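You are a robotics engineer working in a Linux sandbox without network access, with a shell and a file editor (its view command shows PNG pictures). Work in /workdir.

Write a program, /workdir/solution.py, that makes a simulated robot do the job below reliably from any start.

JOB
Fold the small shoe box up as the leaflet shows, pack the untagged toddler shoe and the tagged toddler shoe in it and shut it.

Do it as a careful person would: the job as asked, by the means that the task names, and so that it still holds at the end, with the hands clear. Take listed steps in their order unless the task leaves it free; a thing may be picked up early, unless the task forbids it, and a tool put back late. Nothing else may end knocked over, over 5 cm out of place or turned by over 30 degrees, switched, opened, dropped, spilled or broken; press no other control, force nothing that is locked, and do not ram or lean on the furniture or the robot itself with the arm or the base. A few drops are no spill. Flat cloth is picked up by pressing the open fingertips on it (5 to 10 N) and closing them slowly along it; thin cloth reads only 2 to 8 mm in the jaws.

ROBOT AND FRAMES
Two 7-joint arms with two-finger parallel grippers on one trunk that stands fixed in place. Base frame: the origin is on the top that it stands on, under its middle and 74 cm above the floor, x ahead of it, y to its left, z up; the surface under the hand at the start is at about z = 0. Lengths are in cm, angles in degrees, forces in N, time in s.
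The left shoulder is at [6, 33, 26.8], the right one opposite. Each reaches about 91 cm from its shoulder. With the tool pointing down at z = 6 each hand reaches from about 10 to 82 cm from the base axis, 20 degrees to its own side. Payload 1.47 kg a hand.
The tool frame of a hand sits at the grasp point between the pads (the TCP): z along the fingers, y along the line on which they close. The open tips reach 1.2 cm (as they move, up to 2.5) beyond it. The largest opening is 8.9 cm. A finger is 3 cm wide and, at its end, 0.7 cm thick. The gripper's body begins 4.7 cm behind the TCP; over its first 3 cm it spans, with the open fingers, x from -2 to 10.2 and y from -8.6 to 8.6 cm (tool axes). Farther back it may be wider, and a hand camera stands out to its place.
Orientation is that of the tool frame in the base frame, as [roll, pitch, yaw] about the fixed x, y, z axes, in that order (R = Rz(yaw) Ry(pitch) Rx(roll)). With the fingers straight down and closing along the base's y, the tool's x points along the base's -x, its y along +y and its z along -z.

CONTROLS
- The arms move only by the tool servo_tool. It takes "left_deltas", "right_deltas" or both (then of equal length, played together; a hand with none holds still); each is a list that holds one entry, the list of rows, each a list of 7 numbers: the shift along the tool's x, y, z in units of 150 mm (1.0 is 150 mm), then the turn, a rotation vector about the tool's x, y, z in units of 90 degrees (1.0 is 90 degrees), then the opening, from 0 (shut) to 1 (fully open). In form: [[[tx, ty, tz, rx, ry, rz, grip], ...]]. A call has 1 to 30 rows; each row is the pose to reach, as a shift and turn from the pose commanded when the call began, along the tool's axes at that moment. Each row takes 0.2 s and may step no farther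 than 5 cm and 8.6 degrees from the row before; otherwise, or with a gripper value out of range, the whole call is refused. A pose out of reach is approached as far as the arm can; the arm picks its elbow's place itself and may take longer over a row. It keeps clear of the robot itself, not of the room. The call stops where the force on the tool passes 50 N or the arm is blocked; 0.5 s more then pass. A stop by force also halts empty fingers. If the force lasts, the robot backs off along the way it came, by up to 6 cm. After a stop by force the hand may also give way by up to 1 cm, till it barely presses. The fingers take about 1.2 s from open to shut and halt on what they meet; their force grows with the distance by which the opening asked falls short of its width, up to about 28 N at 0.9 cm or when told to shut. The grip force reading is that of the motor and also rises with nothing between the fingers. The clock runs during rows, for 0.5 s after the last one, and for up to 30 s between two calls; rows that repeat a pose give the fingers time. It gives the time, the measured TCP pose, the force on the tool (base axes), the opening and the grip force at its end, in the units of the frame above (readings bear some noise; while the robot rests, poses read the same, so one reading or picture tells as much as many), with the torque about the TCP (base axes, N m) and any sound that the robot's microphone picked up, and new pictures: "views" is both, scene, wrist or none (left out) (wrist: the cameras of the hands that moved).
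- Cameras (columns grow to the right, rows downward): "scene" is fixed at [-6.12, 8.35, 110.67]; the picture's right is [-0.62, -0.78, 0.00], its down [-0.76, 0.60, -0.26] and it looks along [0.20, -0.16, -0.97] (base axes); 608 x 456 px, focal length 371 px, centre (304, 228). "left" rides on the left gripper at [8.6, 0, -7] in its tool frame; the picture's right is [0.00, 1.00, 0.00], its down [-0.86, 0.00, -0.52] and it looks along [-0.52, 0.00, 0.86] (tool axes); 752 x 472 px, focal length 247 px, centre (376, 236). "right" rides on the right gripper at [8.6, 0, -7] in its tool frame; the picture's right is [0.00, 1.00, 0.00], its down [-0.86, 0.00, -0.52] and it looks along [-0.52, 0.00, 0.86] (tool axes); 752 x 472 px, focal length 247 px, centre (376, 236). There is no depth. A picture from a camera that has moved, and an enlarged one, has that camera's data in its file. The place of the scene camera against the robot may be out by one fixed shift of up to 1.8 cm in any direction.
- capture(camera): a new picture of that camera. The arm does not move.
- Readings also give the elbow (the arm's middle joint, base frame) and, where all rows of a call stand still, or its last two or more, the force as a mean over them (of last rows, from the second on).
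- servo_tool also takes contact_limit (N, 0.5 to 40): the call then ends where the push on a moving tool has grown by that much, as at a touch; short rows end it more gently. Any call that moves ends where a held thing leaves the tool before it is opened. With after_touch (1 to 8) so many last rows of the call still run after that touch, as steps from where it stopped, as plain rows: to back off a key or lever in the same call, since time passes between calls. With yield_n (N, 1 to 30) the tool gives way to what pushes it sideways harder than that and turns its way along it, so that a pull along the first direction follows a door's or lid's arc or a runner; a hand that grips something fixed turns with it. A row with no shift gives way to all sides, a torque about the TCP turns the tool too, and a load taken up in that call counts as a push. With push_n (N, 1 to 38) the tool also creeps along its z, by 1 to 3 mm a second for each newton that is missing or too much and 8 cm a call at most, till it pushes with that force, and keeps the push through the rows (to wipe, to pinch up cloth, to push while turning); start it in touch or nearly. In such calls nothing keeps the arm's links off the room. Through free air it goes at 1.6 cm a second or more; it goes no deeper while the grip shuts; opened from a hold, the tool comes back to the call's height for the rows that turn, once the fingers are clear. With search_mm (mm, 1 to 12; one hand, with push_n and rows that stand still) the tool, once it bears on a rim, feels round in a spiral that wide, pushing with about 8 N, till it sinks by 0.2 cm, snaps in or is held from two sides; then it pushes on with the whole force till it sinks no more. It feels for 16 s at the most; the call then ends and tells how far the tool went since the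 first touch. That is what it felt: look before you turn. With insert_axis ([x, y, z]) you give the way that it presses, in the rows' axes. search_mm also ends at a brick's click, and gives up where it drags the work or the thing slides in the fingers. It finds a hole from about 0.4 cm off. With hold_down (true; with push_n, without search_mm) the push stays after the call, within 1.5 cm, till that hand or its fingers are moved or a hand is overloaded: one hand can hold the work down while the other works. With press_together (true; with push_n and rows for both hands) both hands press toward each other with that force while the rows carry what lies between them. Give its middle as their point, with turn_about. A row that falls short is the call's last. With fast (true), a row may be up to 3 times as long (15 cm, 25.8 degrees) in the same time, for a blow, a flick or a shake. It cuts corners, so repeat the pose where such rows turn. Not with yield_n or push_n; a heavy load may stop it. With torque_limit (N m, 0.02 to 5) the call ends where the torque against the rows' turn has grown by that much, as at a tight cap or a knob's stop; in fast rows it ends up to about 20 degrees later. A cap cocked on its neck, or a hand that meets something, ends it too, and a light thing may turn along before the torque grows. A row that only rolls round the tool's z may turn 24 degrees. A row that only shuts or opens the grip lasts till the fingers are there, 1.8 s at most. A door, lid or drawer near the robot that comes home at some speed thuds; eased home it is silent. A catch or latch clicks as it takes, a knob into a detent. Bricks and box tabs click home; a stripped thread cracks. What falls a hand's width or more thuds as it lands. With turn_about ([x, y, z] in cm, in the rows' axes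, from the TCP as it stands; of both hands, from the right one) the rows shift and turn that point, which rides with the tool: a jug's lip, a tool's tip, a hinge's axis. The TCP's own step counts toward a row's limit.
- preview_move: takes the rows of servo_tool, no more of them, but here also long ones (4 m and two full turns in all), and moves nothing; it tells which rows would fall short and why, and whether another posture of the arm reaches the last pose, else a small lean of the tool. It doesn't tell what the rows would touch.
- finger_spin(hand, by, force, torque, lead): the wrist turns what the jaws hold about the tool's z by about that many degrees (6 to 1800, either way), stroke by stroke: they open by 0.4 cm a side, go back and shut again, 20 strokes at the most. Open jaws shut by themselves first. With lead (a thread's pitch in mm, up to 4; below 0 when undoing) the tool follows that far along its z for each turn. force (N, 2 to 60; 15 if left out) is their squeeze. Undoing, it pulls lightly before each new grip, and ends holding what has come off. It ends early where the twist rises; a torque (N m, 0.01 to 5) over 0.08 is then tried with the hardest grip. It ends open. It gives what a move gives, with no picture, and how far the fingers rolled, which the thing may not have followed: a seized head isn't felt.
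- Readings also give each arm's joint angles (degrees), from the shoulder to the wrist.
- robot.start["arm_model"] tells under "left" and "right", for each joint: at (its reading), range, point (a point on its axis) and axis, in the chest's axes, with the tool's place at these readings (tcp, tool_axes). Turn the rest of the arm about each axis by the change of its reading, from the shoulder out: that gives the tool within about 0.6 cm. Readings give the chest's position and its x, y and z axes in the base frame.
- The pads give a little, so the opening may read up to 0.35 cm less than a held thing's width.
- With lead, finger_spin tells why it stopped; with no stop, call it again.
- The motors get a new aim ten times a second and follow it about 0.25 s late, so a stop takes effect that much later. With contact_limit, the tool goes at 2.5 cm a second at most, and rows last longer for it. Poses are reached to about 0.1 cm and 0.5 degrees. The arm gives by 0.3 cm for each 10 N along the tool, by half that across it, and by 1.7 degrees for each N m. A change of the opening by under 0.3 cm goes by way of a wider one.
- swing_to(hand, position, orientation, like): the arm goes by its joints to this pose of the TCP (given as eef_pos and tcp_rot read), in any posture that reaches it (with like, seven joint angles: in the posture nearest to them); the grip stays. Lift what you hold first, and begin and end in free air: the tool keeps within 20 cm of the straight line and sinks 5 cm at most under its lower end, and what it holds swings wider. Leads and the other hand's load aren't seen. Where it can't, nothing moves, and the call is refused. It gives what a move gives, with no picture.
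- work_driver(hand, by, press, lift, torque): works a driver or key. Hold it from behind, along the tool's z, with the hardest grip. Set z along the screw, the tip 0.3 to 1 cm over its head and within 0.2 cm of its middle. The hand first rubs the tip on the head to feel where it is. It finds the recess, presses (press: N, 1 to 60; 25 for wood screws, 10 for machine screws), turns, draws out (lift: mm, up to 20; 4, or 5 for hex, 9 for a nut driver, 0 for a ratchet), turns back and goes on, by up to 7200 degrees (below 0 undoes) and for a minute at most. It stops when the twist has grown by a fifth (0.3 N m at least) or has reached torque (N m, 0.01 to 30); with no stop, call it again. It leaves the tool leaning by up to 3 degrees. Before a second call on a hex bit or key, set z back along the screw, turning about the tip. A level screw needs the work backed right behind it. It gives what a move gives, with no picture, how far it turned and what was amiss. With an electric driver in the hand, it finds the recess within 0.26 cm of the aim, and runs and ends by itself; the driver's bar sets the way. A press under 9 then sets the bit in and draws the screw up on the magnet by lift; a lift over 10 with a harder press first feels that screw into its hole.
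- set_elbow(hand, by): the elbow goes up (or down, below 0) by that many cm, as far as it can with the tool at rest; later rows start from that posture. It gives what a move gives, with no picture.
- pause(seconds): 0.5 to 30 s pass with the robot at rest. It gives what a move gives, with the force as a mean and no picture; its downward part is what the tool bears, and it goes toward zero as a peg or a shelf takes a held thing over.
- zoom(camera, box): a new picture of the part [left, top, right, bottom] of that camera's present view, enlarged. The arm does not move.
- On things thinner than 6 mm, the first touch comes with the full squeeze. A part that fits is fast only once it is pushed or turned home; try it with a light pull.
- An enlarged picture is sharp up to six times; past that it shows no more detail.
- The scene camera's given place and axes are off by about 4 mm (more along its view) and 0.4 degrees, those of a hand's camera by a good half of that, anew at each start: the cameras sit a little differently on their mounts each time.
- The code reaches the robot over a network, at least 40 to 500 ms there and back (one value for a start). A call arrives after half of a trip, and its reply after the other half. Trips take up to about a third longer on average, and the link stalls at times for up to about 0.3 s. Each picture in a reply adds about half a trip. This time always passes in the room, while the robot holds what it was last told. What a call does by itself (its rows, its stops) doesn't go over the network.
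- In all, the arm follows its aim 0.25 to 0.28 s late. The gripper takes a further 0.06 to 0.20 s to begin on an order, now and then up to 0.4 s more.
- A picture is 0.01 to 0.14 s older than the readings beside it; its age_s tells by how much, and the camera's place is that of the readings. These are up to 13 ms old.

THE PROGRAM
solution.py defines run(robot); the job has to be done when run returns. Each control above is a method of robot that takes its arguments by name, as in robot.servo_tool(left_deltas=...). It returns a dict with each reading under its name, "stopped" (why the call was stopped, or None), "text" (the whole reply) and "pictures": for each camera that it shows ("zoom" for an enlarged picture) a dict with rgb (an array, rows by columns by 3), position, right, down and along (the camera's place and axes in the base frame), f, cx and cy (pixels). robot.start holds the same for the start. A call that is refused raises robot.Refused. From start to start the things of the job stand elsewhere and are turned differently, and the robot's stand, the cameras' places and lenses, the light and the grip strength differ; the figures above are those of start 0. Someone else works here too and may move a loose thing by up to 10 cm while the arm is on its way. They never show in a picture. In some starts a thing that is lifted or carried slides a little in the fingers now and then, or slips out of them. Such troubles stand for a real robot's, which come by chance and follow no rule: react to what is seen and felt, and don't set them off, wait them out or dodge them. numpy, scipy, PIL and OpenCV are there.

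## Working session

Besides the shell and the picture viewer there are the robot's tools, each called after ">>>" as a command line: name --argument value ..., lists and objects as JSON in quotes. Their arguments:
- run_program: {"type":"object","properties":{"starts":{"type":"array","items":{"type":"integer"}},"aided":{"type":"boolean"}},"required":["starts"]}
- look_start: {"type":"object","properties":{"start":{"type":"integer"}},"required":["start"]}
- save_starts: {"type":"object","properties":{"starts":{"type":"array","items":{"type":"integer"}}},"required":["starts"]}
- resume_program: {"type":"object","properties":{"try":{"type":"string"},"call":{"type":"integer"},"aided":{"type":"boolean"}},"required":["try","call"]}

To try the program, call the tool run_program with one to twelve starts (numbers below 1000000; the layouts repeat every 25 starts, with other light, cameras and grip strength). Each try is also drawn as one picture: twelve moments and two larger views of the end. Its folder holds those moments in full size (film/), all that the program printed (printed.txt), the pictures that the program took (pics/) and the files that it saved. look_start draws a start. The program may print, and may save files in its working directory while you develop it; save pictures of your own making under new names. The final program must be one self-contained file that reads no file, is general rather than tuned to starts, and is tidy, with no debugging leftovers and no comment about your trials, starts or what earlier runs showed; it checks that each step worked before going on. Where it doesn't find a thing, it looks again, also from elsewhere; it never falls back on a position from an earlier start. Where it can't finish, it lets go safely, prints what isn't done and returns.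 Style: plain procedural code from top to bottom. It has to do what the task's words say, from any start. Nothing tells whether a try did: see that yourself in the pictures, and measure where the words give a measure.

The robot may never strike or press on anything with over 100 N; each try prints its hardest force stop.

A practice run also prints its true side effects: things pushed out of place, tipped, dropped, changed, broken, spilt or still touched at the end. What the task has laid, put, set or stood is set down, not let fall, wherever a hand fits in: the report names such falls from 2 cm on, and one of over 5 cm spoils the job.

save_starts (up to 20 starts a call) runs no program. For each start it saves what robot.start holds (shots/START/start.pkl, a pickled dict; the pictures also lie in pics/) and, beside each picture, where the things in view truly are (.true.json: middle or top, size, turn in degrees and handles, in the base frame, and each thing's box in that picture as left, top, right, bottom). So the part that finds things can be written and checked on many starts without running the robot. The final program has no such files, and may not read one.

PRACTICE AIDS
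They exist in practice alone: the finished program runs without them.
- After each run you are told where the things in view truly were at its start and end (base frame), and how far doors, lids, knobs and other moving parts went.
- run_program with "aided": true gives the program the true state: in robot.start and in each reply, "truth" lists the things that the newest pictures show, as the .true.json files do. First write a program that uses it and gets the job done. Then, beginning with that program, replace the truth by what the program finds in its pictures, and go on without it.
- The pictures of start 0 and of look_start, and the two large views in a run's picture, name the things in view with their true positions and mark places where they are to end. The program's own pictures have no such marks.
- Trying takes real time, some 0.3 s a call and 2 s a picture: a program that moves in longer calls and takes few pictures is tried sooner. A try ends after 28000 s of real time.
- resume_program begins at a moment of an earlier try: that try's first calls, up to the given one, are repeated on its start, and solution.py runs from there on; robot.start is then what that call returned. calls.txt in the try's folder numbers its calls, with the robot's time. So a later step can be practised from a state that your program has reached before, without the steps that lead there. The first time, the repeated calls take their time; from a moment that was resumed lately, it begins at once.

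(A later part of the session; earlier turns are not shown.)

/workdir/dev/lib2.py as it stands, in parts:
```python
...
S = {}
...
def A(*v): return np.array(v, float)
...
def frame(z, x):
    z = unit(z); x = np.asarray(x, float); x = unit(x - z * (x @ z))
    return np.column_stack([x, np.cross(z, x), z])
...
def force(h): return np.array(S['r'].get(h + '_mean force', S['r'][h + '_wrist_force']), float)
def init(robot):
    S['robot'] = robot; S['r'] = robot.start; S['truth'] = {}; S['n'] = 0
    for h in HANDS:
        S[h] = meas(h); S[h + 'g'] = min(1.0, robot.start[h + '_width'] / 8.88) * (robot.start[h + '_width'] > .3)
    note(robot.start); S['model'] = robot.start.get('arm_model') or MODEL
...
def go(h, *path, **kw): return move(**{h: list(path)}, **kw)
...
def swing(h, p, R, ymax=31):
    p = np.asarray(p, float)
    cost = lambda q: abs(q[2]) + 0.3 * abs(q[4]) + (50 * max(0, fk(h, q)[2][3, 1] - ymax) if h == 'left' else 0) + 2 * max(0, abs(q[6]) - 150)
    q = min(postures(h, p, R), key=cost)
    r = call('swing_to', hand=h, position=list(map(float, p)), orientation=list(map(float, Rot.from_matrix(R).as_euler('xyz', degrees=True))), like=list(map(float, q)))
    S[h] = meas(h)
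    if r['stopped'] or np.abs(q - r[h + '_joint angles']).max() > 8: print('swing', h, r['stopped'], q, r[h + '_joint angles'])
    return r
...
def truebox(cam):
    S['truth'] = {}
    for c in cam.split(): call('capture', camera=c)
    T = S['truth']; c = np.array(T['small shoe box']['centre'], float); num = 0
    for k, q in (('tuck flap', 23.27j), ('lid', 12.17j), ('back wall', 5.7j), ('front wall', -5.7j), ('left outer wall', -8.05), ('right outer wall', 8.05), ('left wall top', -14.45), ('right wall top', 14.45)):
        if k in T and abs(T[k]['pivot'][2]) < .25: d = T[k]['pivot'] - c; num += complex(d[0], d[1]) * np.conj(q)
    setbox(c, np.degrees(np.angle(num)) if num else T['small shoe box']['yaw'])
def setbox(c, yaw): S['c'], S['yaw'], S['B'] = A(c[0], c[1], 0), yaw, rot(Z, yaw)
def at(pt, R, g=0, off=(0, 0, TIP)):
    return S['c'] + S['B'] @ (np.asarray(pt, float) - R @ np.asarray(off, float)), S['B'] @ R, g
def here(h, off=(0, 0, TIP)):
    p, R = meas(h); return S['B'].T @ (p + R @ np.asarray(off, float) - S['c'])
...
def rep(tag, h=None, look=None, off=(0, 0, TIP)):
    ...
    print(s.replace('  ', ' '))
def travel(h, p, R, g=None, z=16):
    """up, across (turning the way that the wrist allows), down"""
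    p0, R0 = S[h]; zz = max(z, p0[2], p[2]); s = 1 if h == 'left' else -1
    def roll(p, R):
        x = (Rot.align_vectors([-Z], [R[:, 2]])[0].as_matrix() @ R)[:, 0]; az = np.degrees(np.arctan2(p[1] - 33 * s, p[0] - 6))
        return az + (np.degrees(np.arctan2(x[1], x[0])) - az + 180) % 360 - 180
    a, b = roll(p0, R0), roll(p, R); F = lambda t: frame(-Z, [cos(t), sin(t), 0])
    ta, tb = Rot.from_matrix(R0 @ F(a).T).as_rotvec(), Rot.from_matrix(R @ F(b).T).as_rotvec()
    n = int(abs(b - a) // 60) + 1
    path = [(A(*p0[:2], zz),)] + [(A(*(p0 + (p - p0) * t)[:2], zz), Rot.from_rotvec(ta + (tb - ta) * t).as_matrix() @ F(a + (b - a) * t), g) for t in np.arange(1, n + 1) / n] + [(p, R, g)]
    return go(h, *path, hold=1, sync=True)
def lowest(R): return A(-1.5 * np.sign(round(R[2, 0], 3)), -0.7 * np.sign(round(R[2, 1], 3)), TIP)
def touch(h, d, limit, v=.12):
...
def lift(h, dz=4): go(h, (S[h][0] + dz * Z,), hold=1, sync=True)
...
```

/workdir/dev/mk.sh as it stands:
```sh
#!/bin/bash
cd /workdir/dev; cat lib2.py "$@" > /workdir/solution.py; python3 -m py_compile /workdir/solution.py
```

>>> resume_program --try "019_start0" --call 48 --aided true

```text
start 0: the program ran to its end; ended at 185 s after 27 calls; force stops 0; side effects: pressed on wallx- with the arm or base; picture: runs/020_start0/film.png
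truly, at the start (base frame, cm): small shoe box middle [17.5, -9.6, 0.1], turned -92.0 degrees; untagged toddler shoe middle [7.9, 19.0, 2.6], turned 142.0 degrees; small shoe box inside top [17.9, -9.7, 0.2], turned -92.0 degrees; tagged toddler shoe middle [21.3, -38.2, 2.6], turned 142.0 degrees; small shoe box tuck flap middle [43.6, -10.4, 0.1], turned to -0.0 degrees (shut 90.0, open 0.0); small shoe box left lid wing middle [35.5, -0.5, 0.1], turned to 0.0 degrees (shut 90.0, open 0.0); small shoe box lid middle [35.2, -10.1, 0.1], turned to -0.0 degrees (shut 90.0, open 0.0); small shoe box left back ear middle [26.5, 0.5, 0.1], turned to 0.0 degrees (shut 90.0, open 0.0); small shoe box back wall middle [26.4, -9.9, 0.1], turned to -0.0 degrees (shut 90.0, open 0.0); small shoe box right lid wing middle [35.0, -19.8, 0.1], turned to 0.0 degrees (shut 90.0, open 0.0); heel light middle [15.5, -94.0, 0.9], turned -95.0 degrees; packed blue carton middle [54.7, 31.5, 11.0], turned -92.0 degrees; cell lid middle [22.5, -94.0, 0.5], turned -90.0 degrees; shank middle [5.5, -99.0, 0.5], turned -98.0 degrees; small shoe box right back ear middle [25.9, -20.3, 0.1], turned to 0.0 degrees (shut 90.0, open 0.0); small shoe box left outer wall middle [17.8, 1.6, 0.1], turned to -0.0 degrees (shut 90.0, open 0.0)
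truly, at the end (base frame, cm): small shoe box middle [21.7, 2.0, 0.1], turned -105.0 degrees; untagged toddler shoe middle [7.9, 19.0, 2.6], turned 142.0 degrees; small shoe box inside top [22.0, 1.9, 0.2], turned -105.0 degrees; tagged toddler shoe middle [21.3, -38.2, 2.6], turned 142.0 degrees; small shoe box left outer wall middle [24.5, 13.0, 0.4], turned to 4.7 degrees (shut 90.0, open 0.0); small shoe box left wall top middle [25.4, 16.3, 0.7], turned to 0.5 degrees (shut 90.0, open 0.0); small shoe box left front ear middle [15.9, 14.3, 0.7], turned to 7.5 degrees (shut 90.0, open 0.0); small shoe box left inner wall middle [26.3, 19.5, 1.0], turned to -0.1 degrees (shut 90.0, open 0.0); small shoe box left back ear middle [32.8, 9.8, 0.4], turned to 7.1 degrees (shut 90.0, open 0.0); small shoe box tuck flap middle [40.5, -2.9, 9.0], turned to 88.8 degrees (shut 90.0, open 0.0); small shoe box front wall middle [13.1, 4.3, 0.3], turned to 4.4 degrees (shut 90.0, open 0.0); small shoe box right lid wing middle [34.5, -9.1, 5.4], turned to 85.4 degrees (shut 90.0, open 0.0); small shoe box back wall middle [30.3, -0.2, 0.1], turned to -0.0 degrees (shut 90.0, open 0.0); small shoe box left lid wing middle [38.3, 5.3, 5.4], turned to 86.6 degrees (shut 90.0, open 0.0); small shoe box lid middle [37.7, -2.2, 3.4], turned to 36.0 degrees (shut 90.0, open 0.0); small shoe box right outer wall middle [18.8, -8.9, 0.1], turned to -0.0 degrees (shut 90.0, open 0.0)
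truly, parts that move: small shoe box tuck flap turns from 90 (shut) to 0 (open) degrees: -0 at the start, -0 to 172 on the way, 88.8 at the end; small shoe box left lid wing turns from 90 (shut) to 0 (open) degrees: 0 at the start, 0 to 169.7 on the way, 86.6 at the end; small shoe box lid turns from 90 (shut) to 0 (open) degrees: -0 at the start, -0.3 to 75.9 on the way, 36 at the end; small shoe box left back ear turns from 90 (shut) to 0 (open) degrees: 0 at the start, 0 to 20.1 on the way, 7.1 at the end; small shoe box back wall turns from 90 (shut) to 0 (open) degrees: -0 at the start, -0.5 to 9.5 on the way, -0 at the end; small shoe box right lid wing turns from 90 (shut) to 0 (open) degrees: 0 at the start, 0 to 171.9 on the way, 85.4 at the end; small shoe box right back ear turns from 90 (shut) to 0 (open) degrees: 0 at the start, 0 to 0.5 on the way, 0.4 at the end; small shoe box left outer wall turns from 90 (shut) to 0 (open) degrees: -0 at the start, -0 to 21.8 on the way, 4.7 at the end
  ! 1 left stopped in row 8 (left hand): the arm was blocked (forearm on something outside); the comm err 12.87 4.0 [27.27  8.56 15.55] [-0.1 -0.3 -0.8] 
 4 hold p[-10.02 -2.86  0.51] F[-7.2 -3.7 24.1] w0.00
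  ! 5 right stopped in row 15 (right hand): the arm was blocked; the commanded pose is now the measure err 9.85 0.2 [46.04 -7.58 18.91] [-0.5  0.2 -0.6] 
 7 pinch p[ 7.26 17.06 2.11] F[1.6 1.4 0.9] w0.18
 8 th30 p[ 7.27 15.84 6.23] F[3.3 4. 0.4] w0.18 box[25.8, 0.0, 1.2] -93.0 t8 bw=10 lbe=7 lfe=7 llw=87 low=8 lid=4 rlw=83 tf=89
 10 th60 p[ 7.51 12.62 9.54] F[7.6 5.5 0.9] w0.18 box[24.1, 0.5, 2.5] -99.0 t17 bw=8 lbe=16 lfe=17 llw=87 low=18 lid=20 rlw=72 tf=89
 12 th90 p[ 7.74 8.44 11.1 ] F[11.7 6.3 2.7] w0.24 box[22.1, 1.4, 3.1] -107.0 t22 bw=6 lbe=20 lfe=21 llw=87 low=22 lid=36 rlw=65 tf=89
 14 th120 p[ 7.74 4.17 10.62] F[10.7 5.1 4.4] w0.18 box[20.1, 2.8, 2.6] -113.0 t18 bw=7 lbe=17 lfe=17 llw=87 low=18 lid=48 rlw=63 tf=89
 16 th145 p[7.84 1.21 8.97] F[11.1 3.8 5.4] w0.18 box[19.2, 3.8, 2.0] -118.0 t14 fw=4 lbe=14 lfe=13 llw=87 lid=66 rlw=62 tf=89
 18 th165 p[ 7.58 -0.63 7.23] F[11.7 2.2 8.8] w0.24 box[18.8, 4.5, 1.1] -120.0 t7 fw=16 lbe=8 lfe=6 llw=87 lid=76 rlw=62 tf=89
 21 back p[ 7.03 8.42 10.68] F[-3.1 -1.8 -2. ] w0.19 box[21.7, 2.5, 3.0] -106.0 t20 bw=5 fw=4 lbe=17 lfe=19 llw=87 low=20 lid=31 rlw=64 tf=89
 24 free p[ 7.11 8.58 18.82] F[-0.1 -0.1 0.6] w3.59 box[21.7, 2.0, 0.1] -105.0 t0 fw=4 lbe=7 lfe=8 llw=87 lid=36 rfe=9 rlw=85 tf=89
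  ! 26 left stopped in row 3 (left hand): the arm was blocked (forearm on something outside); the comm err 0.37 0.3 [22.84 10.5  10.17] [ 0.6 -0.2  0.9] 
 26 free box[21.7, 2.0, 0.1] -105.0 t0 fw=4 lbe=7 lfe=8 llw=87 low=5 lid=36 rfe=9 rlw=85 tf=89
```

```bash
cd /workdir/dev; python3 - <<'E'
import json
for l in map(json.loads,open('/workdir/runs/020_start0/log.jsonl')):
    r=l['r']
    if l['n'] in(1,2,4,5,6,26): print(l['n'],r['left_joint angles'],r['left_elbow'],r['right_joint angles'],r['right_elbow'],r['stopped'])
for l in map(json.loads,open('/workdir/runs/019_start0/log.jsonl')):
    r=l['r']
    if l['n'] in(2,3,8,14,19,23,47): print(l['n'],r['left_eef_pos'],r['left_joint angles'],r['left_elbow'])
E
cat > e13.py <<'E'
def run(robot):
    init(robot); setbox((26.0,-.1),-90.7)
    go('left',(A(42,25,20),))
    R=frame([0,0,-1],[0,1,0])
    G=lambda z,g:at((7.2,18,z),R,g)
    travel('right',*G(8,.3)); go('right',G(2,.3),v=1.5,hold=1,sync=True); go('right',G(2,0),hold=3); rep('pinch','right')
    for z in (5,9,14,22):
        go('right',G(z,0),v=1,hold=4); rep('z%d'%z,'right','scene')
    go('right',G(2.2,0),v=1,hold=4); rep('down','right','scene')
E
./mk.sh e13.py
```

```text
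1 [33.4, -33.1, 13.5, 162.3, 22.3, 39.9, 118.5] [-4.28, 38.43, 54.11] [-2.9, -2.4, 31.9, 124.9, 1.5, 57.2, 117.9] [9.4, -30.32, 56.46] stopped in row 8 (left hand): the arm was blocked (forearm on something outside); the commanded pose is now the measured one
2 [39.1, -25.0, 12.3, 170.4, 31.6, 25.2, 112.1] [-0.6, 36.8, 55.56] [-2.9, -2.4, 31.9, 124.9, 1.5, 57.2, 118.0] [9.4, -30.32, 56.46] None
4 [53.4, -10.0, 5.0, 171.5, 54.7, 10.2, 94.4] [5.82, 32.49, 56.75] [-2.9, -2.4, 31.9, 124.9, 1.5, 57.2, 118.0] [9.4, -30.32, 56.46] None
5 [53.0, -10.2, 5.3, 171.5, 54.0, 10.4, 95.0] [5.6, 32.68, 56.59] [-3.3, 32.1, 37.3, 87.3, -0.8, 94.1, 35.1] [25.43, -30.92, 49.32] stopped in row 15 (right hand): the arm was blocked; the commanded pose is now the measured one
6 [53.0, -10.2, 5.3, 171.5, 54.1, 10.4, 95.0] [5.6, 32.68, 56.59] [-0.9, 40.4, 32.8, 100.1, -4.5, 73.7, 33.7] [28.47, -30.64, 46.08] None
26 [34.4, -34.7, 18.5, 172.1, 35.8, 35.0, 111.3] [-5.43, 38.63, 53.67] [51.2, -14.9, -9.2, 134.7, -1.5, 61.0, 44.0] [4.87, -35.42, 56.53] stopped in row 3 (left hand): the arm was blocked (forearm on something outside); the commanded pose is now the measured one
2 [40.0, 12.13, 19.99] [24.6, -11.8, 6.6, 134.3, 1.6, 57.3, -149.9] [4.84, 32.74, 56.9]
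3 [36.94, 4.81, 12.38] [35.5, -0.9, 6.8, 136.5, 0.3, 44.4, 130.1] [9.43, 29.73, 56.05]
8 [37.03, 5.23, 3.35] [42.5, 11.5, -0.6, 140.1, -0.4, 28.5, 130.9] [13.89, 25.44, 54.55]Traceback (most recent call last):
  File "<stdin>", line 7, in <module>
KeyError: 'left_eef_pos'
```

>>> resume_program --try "019_start0" --call 48 --aided true

```text
start 0: the program ran to its end; ended at 153 s after 14 calls; force stops 0; side effects: baby box right dust is still touched; picture: runs/021_start0/film.png
truly, at the start (base frame, cm): small shoe box middle [17.5, -9.6, 0.1], turned -92.0 degrees; untagged toddler shoe middle [7.9, 19.0, 2.6], turned 142.0 degrees; small shoe box inside top [17.9, -9.7, 0.2], turned -92.0 degrees; tagged toddler shoe middle [21.3, -38.2, 2.6], turned 142.0 degrees; small shoe box tuck flap middle [43.6, -10.4, 0.1], turned to -0.0 degrees (shut 90.0, open 0.0); small shoe box left lid wing middle [35.5, -0.5, 0.1], turned to 0.0 degrees (shut 90.0, open 0.0); small shoe box lid middle [35.2, -10.1, 0.1], turned to -0.0 degrees (shut 90.0, open 0.0); small shoe box left back ear middle [26.5, 0.5, 0.1], turned to 0.0 degrees (shut 90.0, open 0.0); small shoe box back wall middle [26.4, -9.9, 0.1], turned to -0.0 degrees (shut 90.0, open 0.0); small shoe box right lid wing middle [35.0, -19.8, 0.1], turned to 0.0 degrees (shut 90.0, open 0.0); heel light middle [15.5, -94.0, 0.9], turned -95.0 degrees; packed blue carton middle [54.7, 31.5, 11.0], turned -92.0 degrees; cell lid middle [22.5, -94.0, 0.5], turned -90.0 degrees; shank middle [5.5, -99.0, 0.5], turned -98.0 degrees; small shoe box right back ear middle [25.9, -20.3, 0.1], turned to 0.0 degrees (shut 90.0, open 0.0); small shoe box left outer wall middle [17.8, 1.6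, 0.1], turned to -0.0 degrees (shut 90.0, open 0.0)
truly, at the end (base frame, cm): small shoe box middle [25.8, -0.1, 0.2], turned -90.0 degrees; untagged toddler shoe middle [7.9, 19.0, 2.6], turned 142.0 degrees; small shoe box inside top [26.2, -0.1, 0.3], turned -90.0 degrees; tagged toddler shoe middle [21.3, -38.2, 2.6], turned 142.0 degrees; small shoe box right lid wing middle [43.6, -7.5, 2.7], turned to 89.2 degrees (shut 90.0, open 0.0); small shoe box lid middle [43.5, -0.2, 0.2], turned to -0.6 degrees (shut 90.0, open 0.0); small shoe box tuck flap middle [49.1, -0.2, 3.1], turned to 88.7 degrees (shut 90.0, open 0.0); small shoe box right back ear middle [34.5, -10.6, 0.4], turned to 0.5 degrees (shut 90.0, open 0.0); small shoe box back wall middle [34.7, -0.2, 0.2], turned to 0.1 degrees (shut 90.0, open 0.0); small shoe box left lid wing middle [43.6, 7.2, 2.5], turned to 86.4 degrees (shut 90.0, open 0.0); packed blue carton middle [54.7, 31.5, 11.0], turned -92.0 degrees; small shoe box right outer wall middle [25.7, -11.4, 0.3], turned to 0.2 degrees (shut 90.0, open 0.0); small shoe box right wall top middle [25.7, -14.9, 0.4], turned to -0.0 degrees (shut 90.0, open 0.0); small shoe box left back ear middle [34.6, 10.2, 0.1], turned to 0.5 degrees (shut 90.0, open 0.0); small shoe box right inner wall middle [25.7, -18.2, 0.4], turned to -0.0 degrees (shut 90.0, open 0.0); packed blue carton middle [54.5, 32.0, 3.7], turned -87.0 degrees
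truly, parts that move: small shoe box tuck flap turns from 90 (shut) to 0 (open) degrees: -0 at the start, -0 to 88.9 on the way, 88.7 at the end; small shoe box left lid wing turns from 90 (shut) to 0 (open) degrees: 0 at the start, 0 to 87.2 on the way, 86.4 at the end; small shoe box lid turns from 90 (shut) to 0 (open) degrees: -0 at the start, -1.7 to -0 on the way, -0.6 at the end; small shoe box left back ear turns from 90 (shut) to 0 (open) degrees: 0 at the start, 0 to 0.5 on the way, 0.5 at the end; small shoe box back wall turns from 90 (shut) to 0 (open) degrees: -0 at the start, -0.1 to 0.1 on the way, 0.1 at the end; small shoe box right lid wing turns from 90 (shut) to 0 (open) degrees: 0 at the start, 0 to 90 on the way, 89.2 at the end; small shoe box right back ear turns from 90 (shut) to 0 (open) degrees: 0 at the start, 0 to 0.5 on the way, 0.5 at the end; small shoe box left outer wall turns from 90 (shut) to 0 (open) degrees: -0 at the start, -0 to -0 on the way, 0 at the end
 4 pinch p[ 7.16 18.01 2.05] F[-0.2 -0.1 0.1] w0.20
 5 z5 p[ 7.1 17.89 4.92] F[-0.1 -0.1 -0.1] w0.20 box[25.7, -0.1, 2.1] -90.0 t6 llw=87 lid=-1 rlw=84 tf=89
 7 z9 p[ 7.11 18.03 9.01] F[-0. -0.1 -0.2] w0.20 box[25.9, -0.4, 5.1] -90.0 t14 llw=87 lid=-1 rlw=75 tf=89
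 9 z14 p[ 7.15 18.  14.02] F[-0.1 -0. -0.4] w0.20 box[25.8, -0.9, 8.8] -90.0 t25 llw=87 lid=-2 rlw=65 tf=89
 11 z22 p[ 7.13 18.06 21.91] F[-0.  0.3 -0.2] w0.20 box[25.9, -2.4, 14.8] -90.0 t44 llw=86 lid=-2 rlw=46 tf=89
 13 down p[ 7.19 17.94 2.22] F[ 0.  0.1 -0.3] w0.20 box[25.8, -0.1, 0.2] -90.0 t1 llw=86 rlw=89 tf=89
```

```bash
cd /workdir/dev
cat > e14.py <<'E'
def run(robot):
    init(robot); truebox('scene'); print(S['c'],S['yaw'])
    go('left',(A(42,25,22),None,0))
    go('right',(A(25,-55,20),None,0))
    def drag(u,v,g,n,d,dy,sp):
        R=frame(-Z,[0,1,0]); c0,y0=S['c'],S['yaw']
        travel('right',*at((u,v,.9),R,g),z=8)
        go('right',(None,),hold=7,push_n=n); z=here('right')[2]; f=force('right'); w0=S['r']['right_width']; path=[]
        for t in np.linspace(0,1,5)[1:]:
            setbox(c0+A(*d,0)*t,y0+dy*t); path.append(at((u,v,z),R,g))
        r=go('right',*path,v=sp,w=sp*3,push_n=n); f2=force('right'); w1=S['r']['right_width']
        lift('right',6); S['truth']={}; truebox('scene right')
        print('g',g,'n',n,'sp',sp,'z %.2f'%z,f,f2,w0,w1,'asked',d,dy,'got',(S['c']-c0)[:2],'%.1f'%(S['yaw']-y0))
    drag(0,15,.65,6,(5,0),10,.5)
    drag(0,15,.65,6,(-4,0),-10,1.5)
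    drag(0,15,.65,3,(4,0),10,.5)
    drag(0,15,.65,10,(-4,0),-10,.5)
    drag(0,15,0,6,(4,0),10,.5)
    drag(0,9,.65,6,(4,0),0,.25)
E
./mk.sh e14.py
```

```text
(no output)
```

>>> run_program --starts '[10]' --aided true

```text
start 10: the program ran to its end; ended at 42 s after 39 calls; force stops 0; side effects: none; picture: runs/022_start10/film.png
truly, at the start (base frame, cm): small shoe box middle [17.3, 7.3, 0.1], turned -100.0 degrees; untagged toddler shoe middle [35.4, 30.7, 2.6], turned 63.0 degrees; small shoe box inside top [17.7, 7.3, 0.2], turned -100.0 degrees; tagged toddler shoe middle [19.4, -31.1, 2.6], turned 52.0 degrees; small shoe box tuck flap middle [43.0, 2.8, 0.1], turned to -0.0 degrees (shut 90.0, open 0.0); small shoe box right lid wing middle [33.1, -5.3, 0.1], turned to 0.0 degrees (shut 90.0, open 0.0); small shoe box lid middle [34.7, 4.3, 0.1], turned to -0.0 degrees (shut 90.0, open 0.0); box leaflet middle [48.7, -33.7, 13.3], turned -96.0 degrees; small shoe box right back ear middle [24.1, -4.4, 0.1], turned to 0.0 degrees (shut 90.0, open 0.0); small shoe box left lid wing middle [36.5, 13.7, 0.1], turned to 0.0 degrees (shut 90.0, open 0.0); packed blue carton middle [54.7, 41.5, 11.0], turned -92.0 degrees; small shoe box back wall middle [26.1, 5.8, 0.1], turned to -0.0 degrees (shut 90.0, open 0.0); small shoe box left back ear middle [27.7, 16.0, 0.1], turned to 0.0 degrees (shut 90.0, open 0.0); packed blue carton middle [54.5, 42.0, 3.7], turned -87.0 degrees; small shoe box left inner wall middle [20.5, 25.2, 0.1], turned to 0.0 degrees (shut 90.0, open 0.0); small shoe box right outer wall middle [15.3, -3.8, 0.1], turned to -0.0 degrees (shut 90.0, open 0.0)
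truly, at the end (base frame, cm): small shoe box middle [17.3, 7.3, 0.1], turned -100.0 degrees; untagged toddler shoe middle [35.4, 30.7, 2.6], turned 63.0 degrees; small shoe box inside top [17.7, 7.3, 0.2], turned -100.0 degrees; tagged toddler shoe middle [19.4, -31.1, 2.6], turned 52.0 degrees; packed blue carton middle [54.7, 41.5, 11.0], turned -92.0 degrees; small shoe box left lid wing middle [36.5, 13.7, 0.1], turned to 0.0 degrees (shut 90.0, open 0.0); small shoe box left back ear middle [27.7, 16.0, 0.1], turned to 0.0 degrees (shut 90.0, open 0.0); packed blue carton middle [54.5, 42.0, 3.7], turned -87.0 degrees; small shoe box left inner wall middle [20.5, 25.2, 0.1], turned to 0.0 degrees (shut 90.0, open 0.0); small shoe box lid middle [34.7, 4.3, 0.1], turned to -0.0 degrees (shut 90.0, open 0.0); small shoe box tuck flap middle [43.0, 2.8, 0.1], turned to -0.0 degrees (shut 90.0, open 0.0); small shoe box left wall top middle [19.9, 21.9, 0.1], turned to 0.0 degrees (shut 90.0, open 0.0); small shoe box left outer wall middle [19.3, 18.5, 0.1], turned to -0.0 degrees (shut 90.0, open 0.0); small shoe box back wall middle [26.1, 5.8, 0.1], turned to -0.0 degrees (shut 90.0, open 0.0); small shoe box right lid wing middle [33.1, -5.3, 0.1], turned to 0.0 degrees (shut 90.0, open 0.0); small shoe box right back ear middle [24.1, -4.4, 0.1], turned to 0.0 degrees (shut 90.0, open 0.0)
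truly, parts that move: small shoe box tuck flap turns from 90 (shut) to 0 (open) degrees: -0 at the start, -0 to -0 on the way, -0 at the end; small shoe box right lid wing turns from 90 (shut) to 0 (open) degrees: 0 at the start, 0 to 0 on the way, 0 at the end; small shoe box lid turns from 90 (shut) to 0 (open) degrees: -0 at the start, -0 to -0 on the way, -0 at the end; small shoe box right back ear turns from 90 (shut) to 0 (open) degrees: 0 at the start, 0 to 0 on the way, 0 at the end; small shoe box left lid wing turns from 90 (shut) to 0 (open) degrees: 0 at the start, 0 to 0 on the way, 0 at the end; small shoe box back wall turns from 90 (shut) to 0 (open) degrees: -0 at the start, -0 to -0 on the way, -0 at the end; small shoe box left back ear turns from 90 (shut) to 0 (open) degrees: 0 at the start, 0 to 0 on the way, 0 at the end; small shoe box left inner wall turns from 90 (shut) to 0 (open) degrees: 0 at the start, 0 to 0 on the way, 0 at the end
: joint 1, 7 at its end (1 is at the shoulder); short by 0.4 cm and 1.0 degrees)
  ! 19 right  err 2.13 0.1 [ 29.41 -12.62  34.49] [0.  0.  0.1] r as the arm can: row 2 (row 2: joint 1, 7 at its end (1 is at the shoulder); short by 2.1 cm and 0.0 degrees)
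g 0.65 n 3 sp 0.5 z 28.16 [ 0.04 -0.01 -0.12] [-0.2 -0.5 -0.3] 5.79 5.79 asked (4, 0) 10 got [0. 0.] 0.0
  ! 22 right  err 35.72 49.9 [ 29.25 -12.58  34.45] [ 0.1  0.3 -0.4] r as the arm can: row 2 (row 2: joint 1, 7 at its end (1 is at the shoulder); short by 2.5 cm and 7.0 degrees)
  ! 23 right  err 2.81 0.2 [ 29.32 -12.66  31.64] [ 0.13 -0.08 -0.09] 
  ! 24 right  err 14.68 41.3 [ 29.2  -12.49  31.57] [-0.4  0.2  0.1] r as the arm can: row 1 (row 1: joint 1, 7 at its end (1 is at the shoulder); short by 0.3 cm and 1.0 degrees)
  ! 25 right  err 2.20 0.1 [ 29.06 -12.54  35.38] [ 0.7  0.3 -0.1] r as the arm can: row 2 (row 2: joint 1, 7 at its end (1 is at the shoulder); short by 2.0 cm and 0.0 degrees)
g 0.65 n 10 sp 0.5 z 29.21 [ 0.13 -0.08 -0.09] [-0.4  0.2  0.1] 5.79 5.79 asked (-4, 0) -10 got [0. 0.] 0.0
  ! 28 right  err 36.48 49.4 [ 28.93 -12.52  35.33] [-0.2  1.   0.1] r as the arm can: row 2 (row 2: joint 1, 7 at its end (1 is at the shoulder); short by 2.5 cm and 7.0 degrees)
  ! 29 right  err 1.66 0.1 [ 28.94 -12.53  33.67] [ 0.01  0.04 -0.04] 
  ! 30 right  err 14.83 41.6 [ 28.88 -12.43  33.56] [-0.3 -0.9  0.6] r as the arm can: row 1 (row 1: joint 1, 7 at its end (1 is at the shoulder); short by 0.3 cm and 1.0 degrees)
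  ! 31 right  err 4.02 0.0 [ 28.78 -12.49  35.54] [-0.3 -0.5  0.4] r as the arm can: row 1 (row 1: joint 1, 7 at its end (1 is at the shoulder); short by 1.0 cm and 0.0 degrees)
g 0 n 6 sp 0.5 z 31.24 [ 0.01  0.04 -0.04] [-0.3 -0.9  0.6] 0.0 0.0 asked (4, 0) 10 got [0. 0.] 0.0
  ! 34 right  err 37.03 48.9 [ 28.75 -12.38  35.51] [-0.2 -0.6 -0.2] r as the arm can: row 2 (row 2: joint 1, 7 at its end (1 is at the shoulder); short by 2.6 cm and 7.0 degrees)
  ! 35 right  err 2.55 0.0 [ 28.69 -12.37  32.96] [-0.02  0.08 -0.18] 
  ! 36 right  err 7.23 19.6 [ 28.58 -12.13  32.71] [ 1.3  0.7 -0.4] r as the arm can: row 2 (row 2: joint 1, 7 at its end (1 is at the shoulder); short by 0.2 cm and 1.0 degrees)
  ! 37 right  err 4.98 0.1 [ 28.53 -12.17  33.73] [ 0.4 -0.2  0.1] r as the arm can: row 1 (row 1: joint 1, 7 at its end (1 is at the shoulder); short by 2.1 cm and 0.0 degrees)
g 0.65 n 6 sp 0.25 z 30.53 [-0.02  0.08 -0.18] [ 1.3  0.7 -0.4] 5.84 5.84 asked (4, 0) 0 got [0. 0.] 0.0
```

```bash
cd /workdir; python3 - <<'E'
import json,glob
for l in map(json.loads,open('runs/022_start10/log.jsonl')):
    r=l['r']
    if l['n']<7 and 'left_eef_pos' in r: print(l['n'],r['t'],r['right_eef_pos'],r['right_tcp_rot'],r['right_joint angles'],r['right_elbow'],[x for x in r['text'].split('\n') if 'reach' in x])
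import pickle
s=pickle.load(open('shots/10/start.pkl','rb')); print(s['right_eef_pos'],s['right_tcp_rot'],s['right_joint angles'])
for k in range(13):
    s=pickle.load(open(f'shots/{k}/start.pkl','rb')); print(k,s['left_eef_pos'],s['left_tcp_rot'],s['left_joint angles'],s['right_eef_pos'],s['right_joint angles'])
print('run19')
for l in map(json.loads,open('runs/019_start0/log.jsonl')):
    r=l['r']
    if 'right_deltas' in l['kw'] and l['n'] in (4,5,15,29,34,36,38,46): print(l['n'],r['right_eef_pos'],r['right_tcp_rot'],r['right_joint angles'],r['right_elbow'])
E
```

```text
2 1.6 [45.89, -6.0, 23.7] [-180.0, 0.0, -180.0] [28.6, 2.0, 5.6, 113.1, -0.2, 64.9, -145.7] [10.98, -29.51, 55.76] []
3 5.2 [24.99, -54.9, 20.01] [179.7, -0.1, -179.8] [32.2, -81.3, -55.5, 146.5, -55.7, 100.6, -175.6] [-15.94, -52.12, 34.12] []
4 9.1 [28.85, -20.07, 20.0] [179.8, -0.2, -81.0] [136.8, -115.6, -43.3, 146.4, -63.3, 136.4, -175.3] [29.21, -49.74, 17.67] ['right hand out of reach, approached as far as the arm can: row 16 (row 16: joint 2, 7 at its end (1 is at the shoulder); short by 2.6 cm and 7.0 degrees)']
5 10.3 [28.76, -19.98, 19.63] [179.9, -0.2, -81.1] [136.5, -116.1, -43.9, 147.0, -63.8, 136.3, -175.3] [28.91, -49.45, 17.5] ['right hand out of reach, approached as far as the arm can: row 3 (row 3: joint 2, 7 at its end (1 is at the shoulder); short by 0.0 cm and 0.0 degrees)']
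6 11.1 [28.67, -19.79, 19.64] [179.9, -0.2, -80.5] [136.8, -115.9, -44.0, 147.1, -63.8, 136.1, -175.4] [28.95, -49.82, 17.41] ['right hand out of reach, approached as far as the arm can: row 1 (row 1: joint 2, 7 at its end (1 is at the shoulder); short by 0.3 cm and 1.0 degrees)']
[45.89, -6.01, 23.7] [-180.0, 0.0, -180.0] [28.6, 2.0, 5.6, 113.1, -0.2, 64.9, -145.7]
0 [46.28, -0.88, 26.28] [-180.0, 0.0, -180.0] [29.9, 9.9, 11.1, 99.3, -2.0, 71.0, -138.5] [6.83, -73.03, 27.65] [-87.7, -14.8, -1.0, 124.3, -0.3, 70.5, 91.4]
1 [34.06, 19.32, 34.2] [-180.0, 0.0, 180.0] [53.4, -34.8, -19.4, 127.4, -11.0, 86.0, -142.0] [43.45, -15.94, 25.34] [83.3, -20.8, -52.3, 124.9, -17.5, 69.1, -140.8]
2 [6.63, 62.36, 31.29] [180.0, 0.0, 180.0] [-83.3, -36.7, -4.0, 135.3, -2.4, 81.4, 93.9] [46.2, 2.65, 24.83] [34.3, 12.4, 8.1, 98.4, -1.8, 69.4, -137.1]
3 [38.27, 50.1, 30.9] [180.0, 0.0, 180.0] [-59.2, -25.0, 25.5, 125.2, 10.7, 77.8, 141.8] [46.1, 3.97, 24.7] [37.1, 14.0, 6.4, 96.4, -1.6, 69.7, -136.2]
4 [40.57, 52.73, 29.27] [180.0, 0.0, 180.0] [-48.1, -16.3, 16.1, 122.4, 4.7, 73.4, 146.1] [46.2, 2.77, 33.71] [34.8, 12.3, 8.0, 83.9, -1.7, 83.9, -137.1]
5 [6.63, 62.37, 34.12] [180.0, 0.0, -180.0] [-81.5, -36.1, -5.1, 130.2, -3.0, 85.8, 94.6] [39.0, 3.71, 30.31] [43.6, 2.7, 4.6, 101.4, -0.2, 75.8, -131.8]
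6 [6.61, 62.36, 23.27] [-180.0, 0.0, -180.0] [-86.8, -35.8, -1.7, 147.9, -1.1, 67.9, 92.2] [38.74, 5.69, 28.86] [45.3, 5.5, 4.7, 100.4, -0.5, 74.1, -129.9]
7 [15.27, 60.87, 34.06] [-180.0, 0.0, -180.0] [-63.9, -36.2, -5.4, 130.3, -3.2, 85.8, 112.0] [46.15, 3.48, 24.73] [35.1, 13.4, 8.0, 97.2, -2.0, 69.6, -136.4]
8 [45.59, -7.97, 25.5] [-180.0, 0.0, -180.0] [34.3, 19.2, 14.2, 88.4, -4.8, 73.0, -130.9] [6.83, -73.02, 29.68] [-87.7, -15.2, -1.0, 121.3, -0.3, 73.8, 91.4]
9 [39.11, 53.56, 34.09] [-180.0, 0.0, -180.0] [-49.4, -17.9, 14.7, 115.9, 4.5, 81.4, 143.9] [46.27, -0.83, 24.69] [25.5, 8.3, 14.0, 104.1, -2.2, 67.9, -139.8]
10 [38.72, 25.37, 34.21] [-180.0, 0.0, -180.0] [59.5, -35.1, -33.2, 123.6, -18.4, 87.0, -147.7] [45.89, -6.01, 23.7] [28.6, 2.0, 5.6, 113.1, -0.2, 64.9, -145.7]
11 [6.61, 62.36, 29.08] [180.0, 0.0, 180.0] [-84.4, -36.9, -3.4, 139.0, -2.1, 77.9, 93.4] [45.39, 8.91, 26.22] [44.0, 19.8, 3.4, 85.7, -1.2, 74.5, -132.5]
12 [45.93, -5.74, 21.1] [-180.0, 0.0, -180.0] [35.2, 17.5, 10.3, 97.8, -3.4, 65.1, -133.6] [6.82, -73.05, 31.4] [-88.1, -15.3, -0.6, 118.7, -0.2, 76.6, 91.3]
run19
4 [24.81, -55.16, 20.11] [-179.9, -0.1, -179.9] [-72.4, -37.2, 20.6, 152.2, 13.6, 63.8, 118.1] [3.61, -19.4, 53.01]
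5 [34.28, -15.38, 3.37] [179.9, 17.5, -91.8] [-25.8, -3.9, 57.1, 159.4, 55.3, 22.0, 71.6] [8.72, -29.21, 56.31]
15 [34.33, -15.44, 14.28] [-179.8, 17.6, -91.8] [-22.3, -34.3, 45.4, 155.8, 51.4, 55.3, 78.1] [-5.05, -24.29, 53.28]
29 [53.73, -4.51, 16.19] [177.9, -2.5, 133.5] [-13.2, 27.3, 49.9, 103.5, -20.9, 58.2, -89.2] [23.06, -33.03, 51.22]
34 [56.55, -2.62, 2.83] [-179.6, 0.5, 179.9] [-5.6, 48.7, 45.3, 96.4, -42.6, 53.3, -123.2] [30.6, -31.72, 43.32]
36 [46.8, -2.27, 3.21] [-179.8, 0.3, -180.0] [-9.8, 37.4, 49.7, 116.7, -41.4, 45.0, -114.9] [27.07, -32.72, 48.01]
```

```bash
cd /workdir/dev; python3 - <<'E'
s=open('lib2.py').read()
i=s.index('def travel('); j=s.index('def lowest(')
s=s[:i]+'''def travel(h, p, R, g=None, z=16, back=0):
    """up, across by the joints, down"""
    if S[h][0][2] < z - 1: go(h, (A(*S[h][0][:2], z),))
    if g is not None and abs(g - S[h + 'g']) > .01: go(h, (None, None, g))
    q = p - back * R[:, 2]
    swing(h, A(*q[:2], max(z, q[2])), R)
    return go(h, (q, R), (p, R), hold=1, sync=True)
'''+s[j:]
s=s.replace("if r['stopped'] or np.abs(q - r[h + '_joint angles']).max() > 8:","if r['stopped'] or np.abs(q - r[h + '_joint angles']).max() > 25:")
open('lib2.py','w').write(s)
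E
sed -i "/go('left',(A(42,25,22)/d; /go('right',(A(25,-55/d" e14.py; ./mk.sh e14.py
```

```text
(no output)
```

>>> run_program --starts '[10]' --aided true

```text
start 10: the program ran to its end; ended at 63 s after 46 calls; force stops 0; side effects: none; picture: runs/023_start10/film.png
truly, at the start (base frame, cm): small shoe box middle [17.3, 7.3, 0.1], turned -100.0 degrees; untagged toddler shoe middle [35.4, 30.7, 2.6], turned 63.0 degrees; small shoe box inside top [17.7, 7.3, 0.2], turned -100.0 degrees; tagged toddler shoe middle [19.4, -31.1, 2.6], turned 52.0 degrees; small shoe box tuck flap middle [43.0, 2.8, 0.1], turned to -0.0 degrees (shut 90.0, open 0.0); small shoe box right lid wing middle [33.1, -5.3, 0.1], turned to 0.0 degrees (shut 90.0, open 0.0); small shoe box lid middle [34.7, 4.3, 0.1], turned to -0.0 degrees (shut 90.0, open 0.0); box leaflet middle [48.7, -33.7, 13.3], turned -96.0 degrees; small shoe box right back ear middle [24.1, -4.4, 0.1], turned to 0.0 degrees (shut 90.0, open 0.0); small shoe box left lid wing middle [36.5, 13.7, 0.1], turned to 0.0 degrees (shut 90.0, open 0.0); packed blue carton middle [54.7, 41.5, 11.0], turned -92.0 degrees; small shoe box back wall middle [26.1, 5.8, 0.1], turned to -0.0 degrees (shut 90.0, open 0.0); small shoe box left back ear middle [27.7, 16.0, 0.1], turned to 0.0 degrees (shut 90.0, open 0.0); packed blue carton middle [54.5, 42.0, 3.7], turned -87.0 degrees; small shoe box left inner wall middle [20.5, 25.2, 0.1], turned to 0.0 degrees (shut 90.0, open 0.0); small shoe box right outer wall middle [15.3, -3.8, 0.1], turned to -0.0 degrees (shut 90.0, open 0.0)
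truly, at the end (base frame, cm): small shoe box middle [26.8, 8.4, 0.1], turned -91.0 degrees; untagged toddler shoe middle [35.4, 30.7, 2.6], turned 63.0 degrees; small shoe box inside top [27.2, 8.4, 0.2], turned -91.0 degrees; tagged toddler shoe middle [19.4, -31.1, 2.6], turned 52.0 degrees; small shoe box back wall middle [35.7, 8.2, 0.1], turned to -0.0 degrees (shut 90.0, open 0.0); small shoe box lid middle [44.5, 8.0, 0.1], turned to 0.0 degrees (shut 90.0, open 0.0); small shoe box right back ear middle [35.3, -2.2, 0.1], turned to 0.3 degrees (shut 90.0, open 0.0); small shoe box left back ear middle [35.8, 18.6, 0.1], turned to 0.3 degrees (shut 90.0, open 0.0); small shoe box right lid wing middle [44.4, -1.7, 0.1], turned to 0.3 degrees (shut 90.0, open 0.0); small shoe box left lid wing middle [44.8, 17.6, 0.1], turned to 0.3 degrees (shut 90.0, open 0.0); small shoe box right outer wall middle [26.6, -2.9, 0.1], turned to 0.0 degrees (shut 90.0, open 0.0); small shoe box left outer wall middle [27.1, 19.7, 0.1], turned to 0.0 degrees (shut 90.0, open 0.0); small shoe box tuck flap middle [53.0, 7.8, 0.1], turned to 0.4 degrees (shut 90.0, open 0.0); small shoe box right wall top middle [26.5, -6.3, 0.1], turned to 0.0 degrees (shut 90.0, open 0.0); small shoe box left wall top middle [27.2, 23.1, 0.1], turned to 0.0 degrees (shut 90.0, open 0.0); small shoe box front wall middle [18.0, 8.6, 0.1], turned to 0.0 degrees (shut 90.0, open 0.0)
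truly, parts that move: small shoe box tuck flap turns from 90 (shut) to 0 (open) degrees: -0 at the start, -0 to 0.4 on the way, 0.4 at the end; small shoe box right lid wing turns from 90 (shut) to 0 (open) degrees: 0 at the start, 0 to 0.3 on the way, 0.3 at the end; small shoe box lid turns from 90 (shut) to 0 (open) degrees: -0 at the start, -0 to -0 on the way, 0 at the end; small shoe box right back ear turns from 90 (shut) to 0 (open) degrees: 0 at the start, 0 to 0.3 on the way, 0.3 at the end; small shoe box left lid wing turns from 90 (shut) to 0 (open) degrees: 0 at the start, 0 to 0.3 on the way, 0.3 at the end; small shoe box back wall turns from 90 (shut) to 0 (open) degrees: -0 at the start, -0 to -0 on the way, -0 at the end; small shoe box left back ear turns from 90 (shut) to 0 (open) degrees: 0 at the start, 0 to 0.3 on the way, 0.3 at the end; small shoe box left inner wall turns from 90 (shut) to 0 (open) degrees: 0 at the start, 0 to 0 on the way, 0 at the end
[17.3  7.3  0. ] -99.90635185047681
  ! 5 right  err 1.16 0.1 [32.    4.76  2.31] [-0.41 -0.75  3.14] 
g 0.65 n 6 sp 0.5 z -0.12 [-0.41 -0.75  3.14] [-2.  -2.2  6.5] 5.86 5.8 asked (5, 0) 10 got [4.2 0. ] 6.4
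  ! 12 right  err 1.07 0.1 [36.57  6.48  2.34] [-0.63 -0.93  3.1 ] 
g 0.65 n 6 sp 1.5 z -0.09 [-0.63 -0.93  3.1 ] [2.2 0.4 6.1] 5.8 5.8 asked (-4, 0) -10 got [-2.9  0.1] -5.9
g 0.65 n 3 sp 0.5 z -0.09 [0.01 0.04 0.19] [-0.9 -1.3  3.7] 5.77 5.77 asked (4, 0) 10 got [2.2 0. ] 4.6
  ! 26 right  err 1.06 0.3 [35.83  6.13  2.33] [-1.67 -1.94  7.15] 
  ! 27 right stopped in row 4 (right hand): the held thing left the tool; the commanded pose is now the err 4.65 8.2 [35.32  5.91  2.37] [-0.3  0.7  1.4] 
g 0.65 n 10 sp 0.5 z -0.10 [-1.67 -1.94  7.15] [-0.3  0.7  1.4] 5.82 5.77 asked (-4, 0) -10 got [-0.6  0.2] -1.6
g 0 n 6 sp 0.5 z 0.19 [-0.86 -1.29  4.33] [-2.3 -1.4  6.9] 0.0 0.0 asked (4, 0) 10 got [3.  0.7] 5.4
  ! 42 right  err 1.00 0.1 [32.27  8.16  2.34] [-0.84 -0.9   3.48] 
g 0.65 n 6 sp 0.25 z -0.09 [-0.84 -0.9   3.48] [-2.9 -1.1  7.2] 5.81 5.81 asked (4, 0) 0 got [3.6 0.1] -0.3
```

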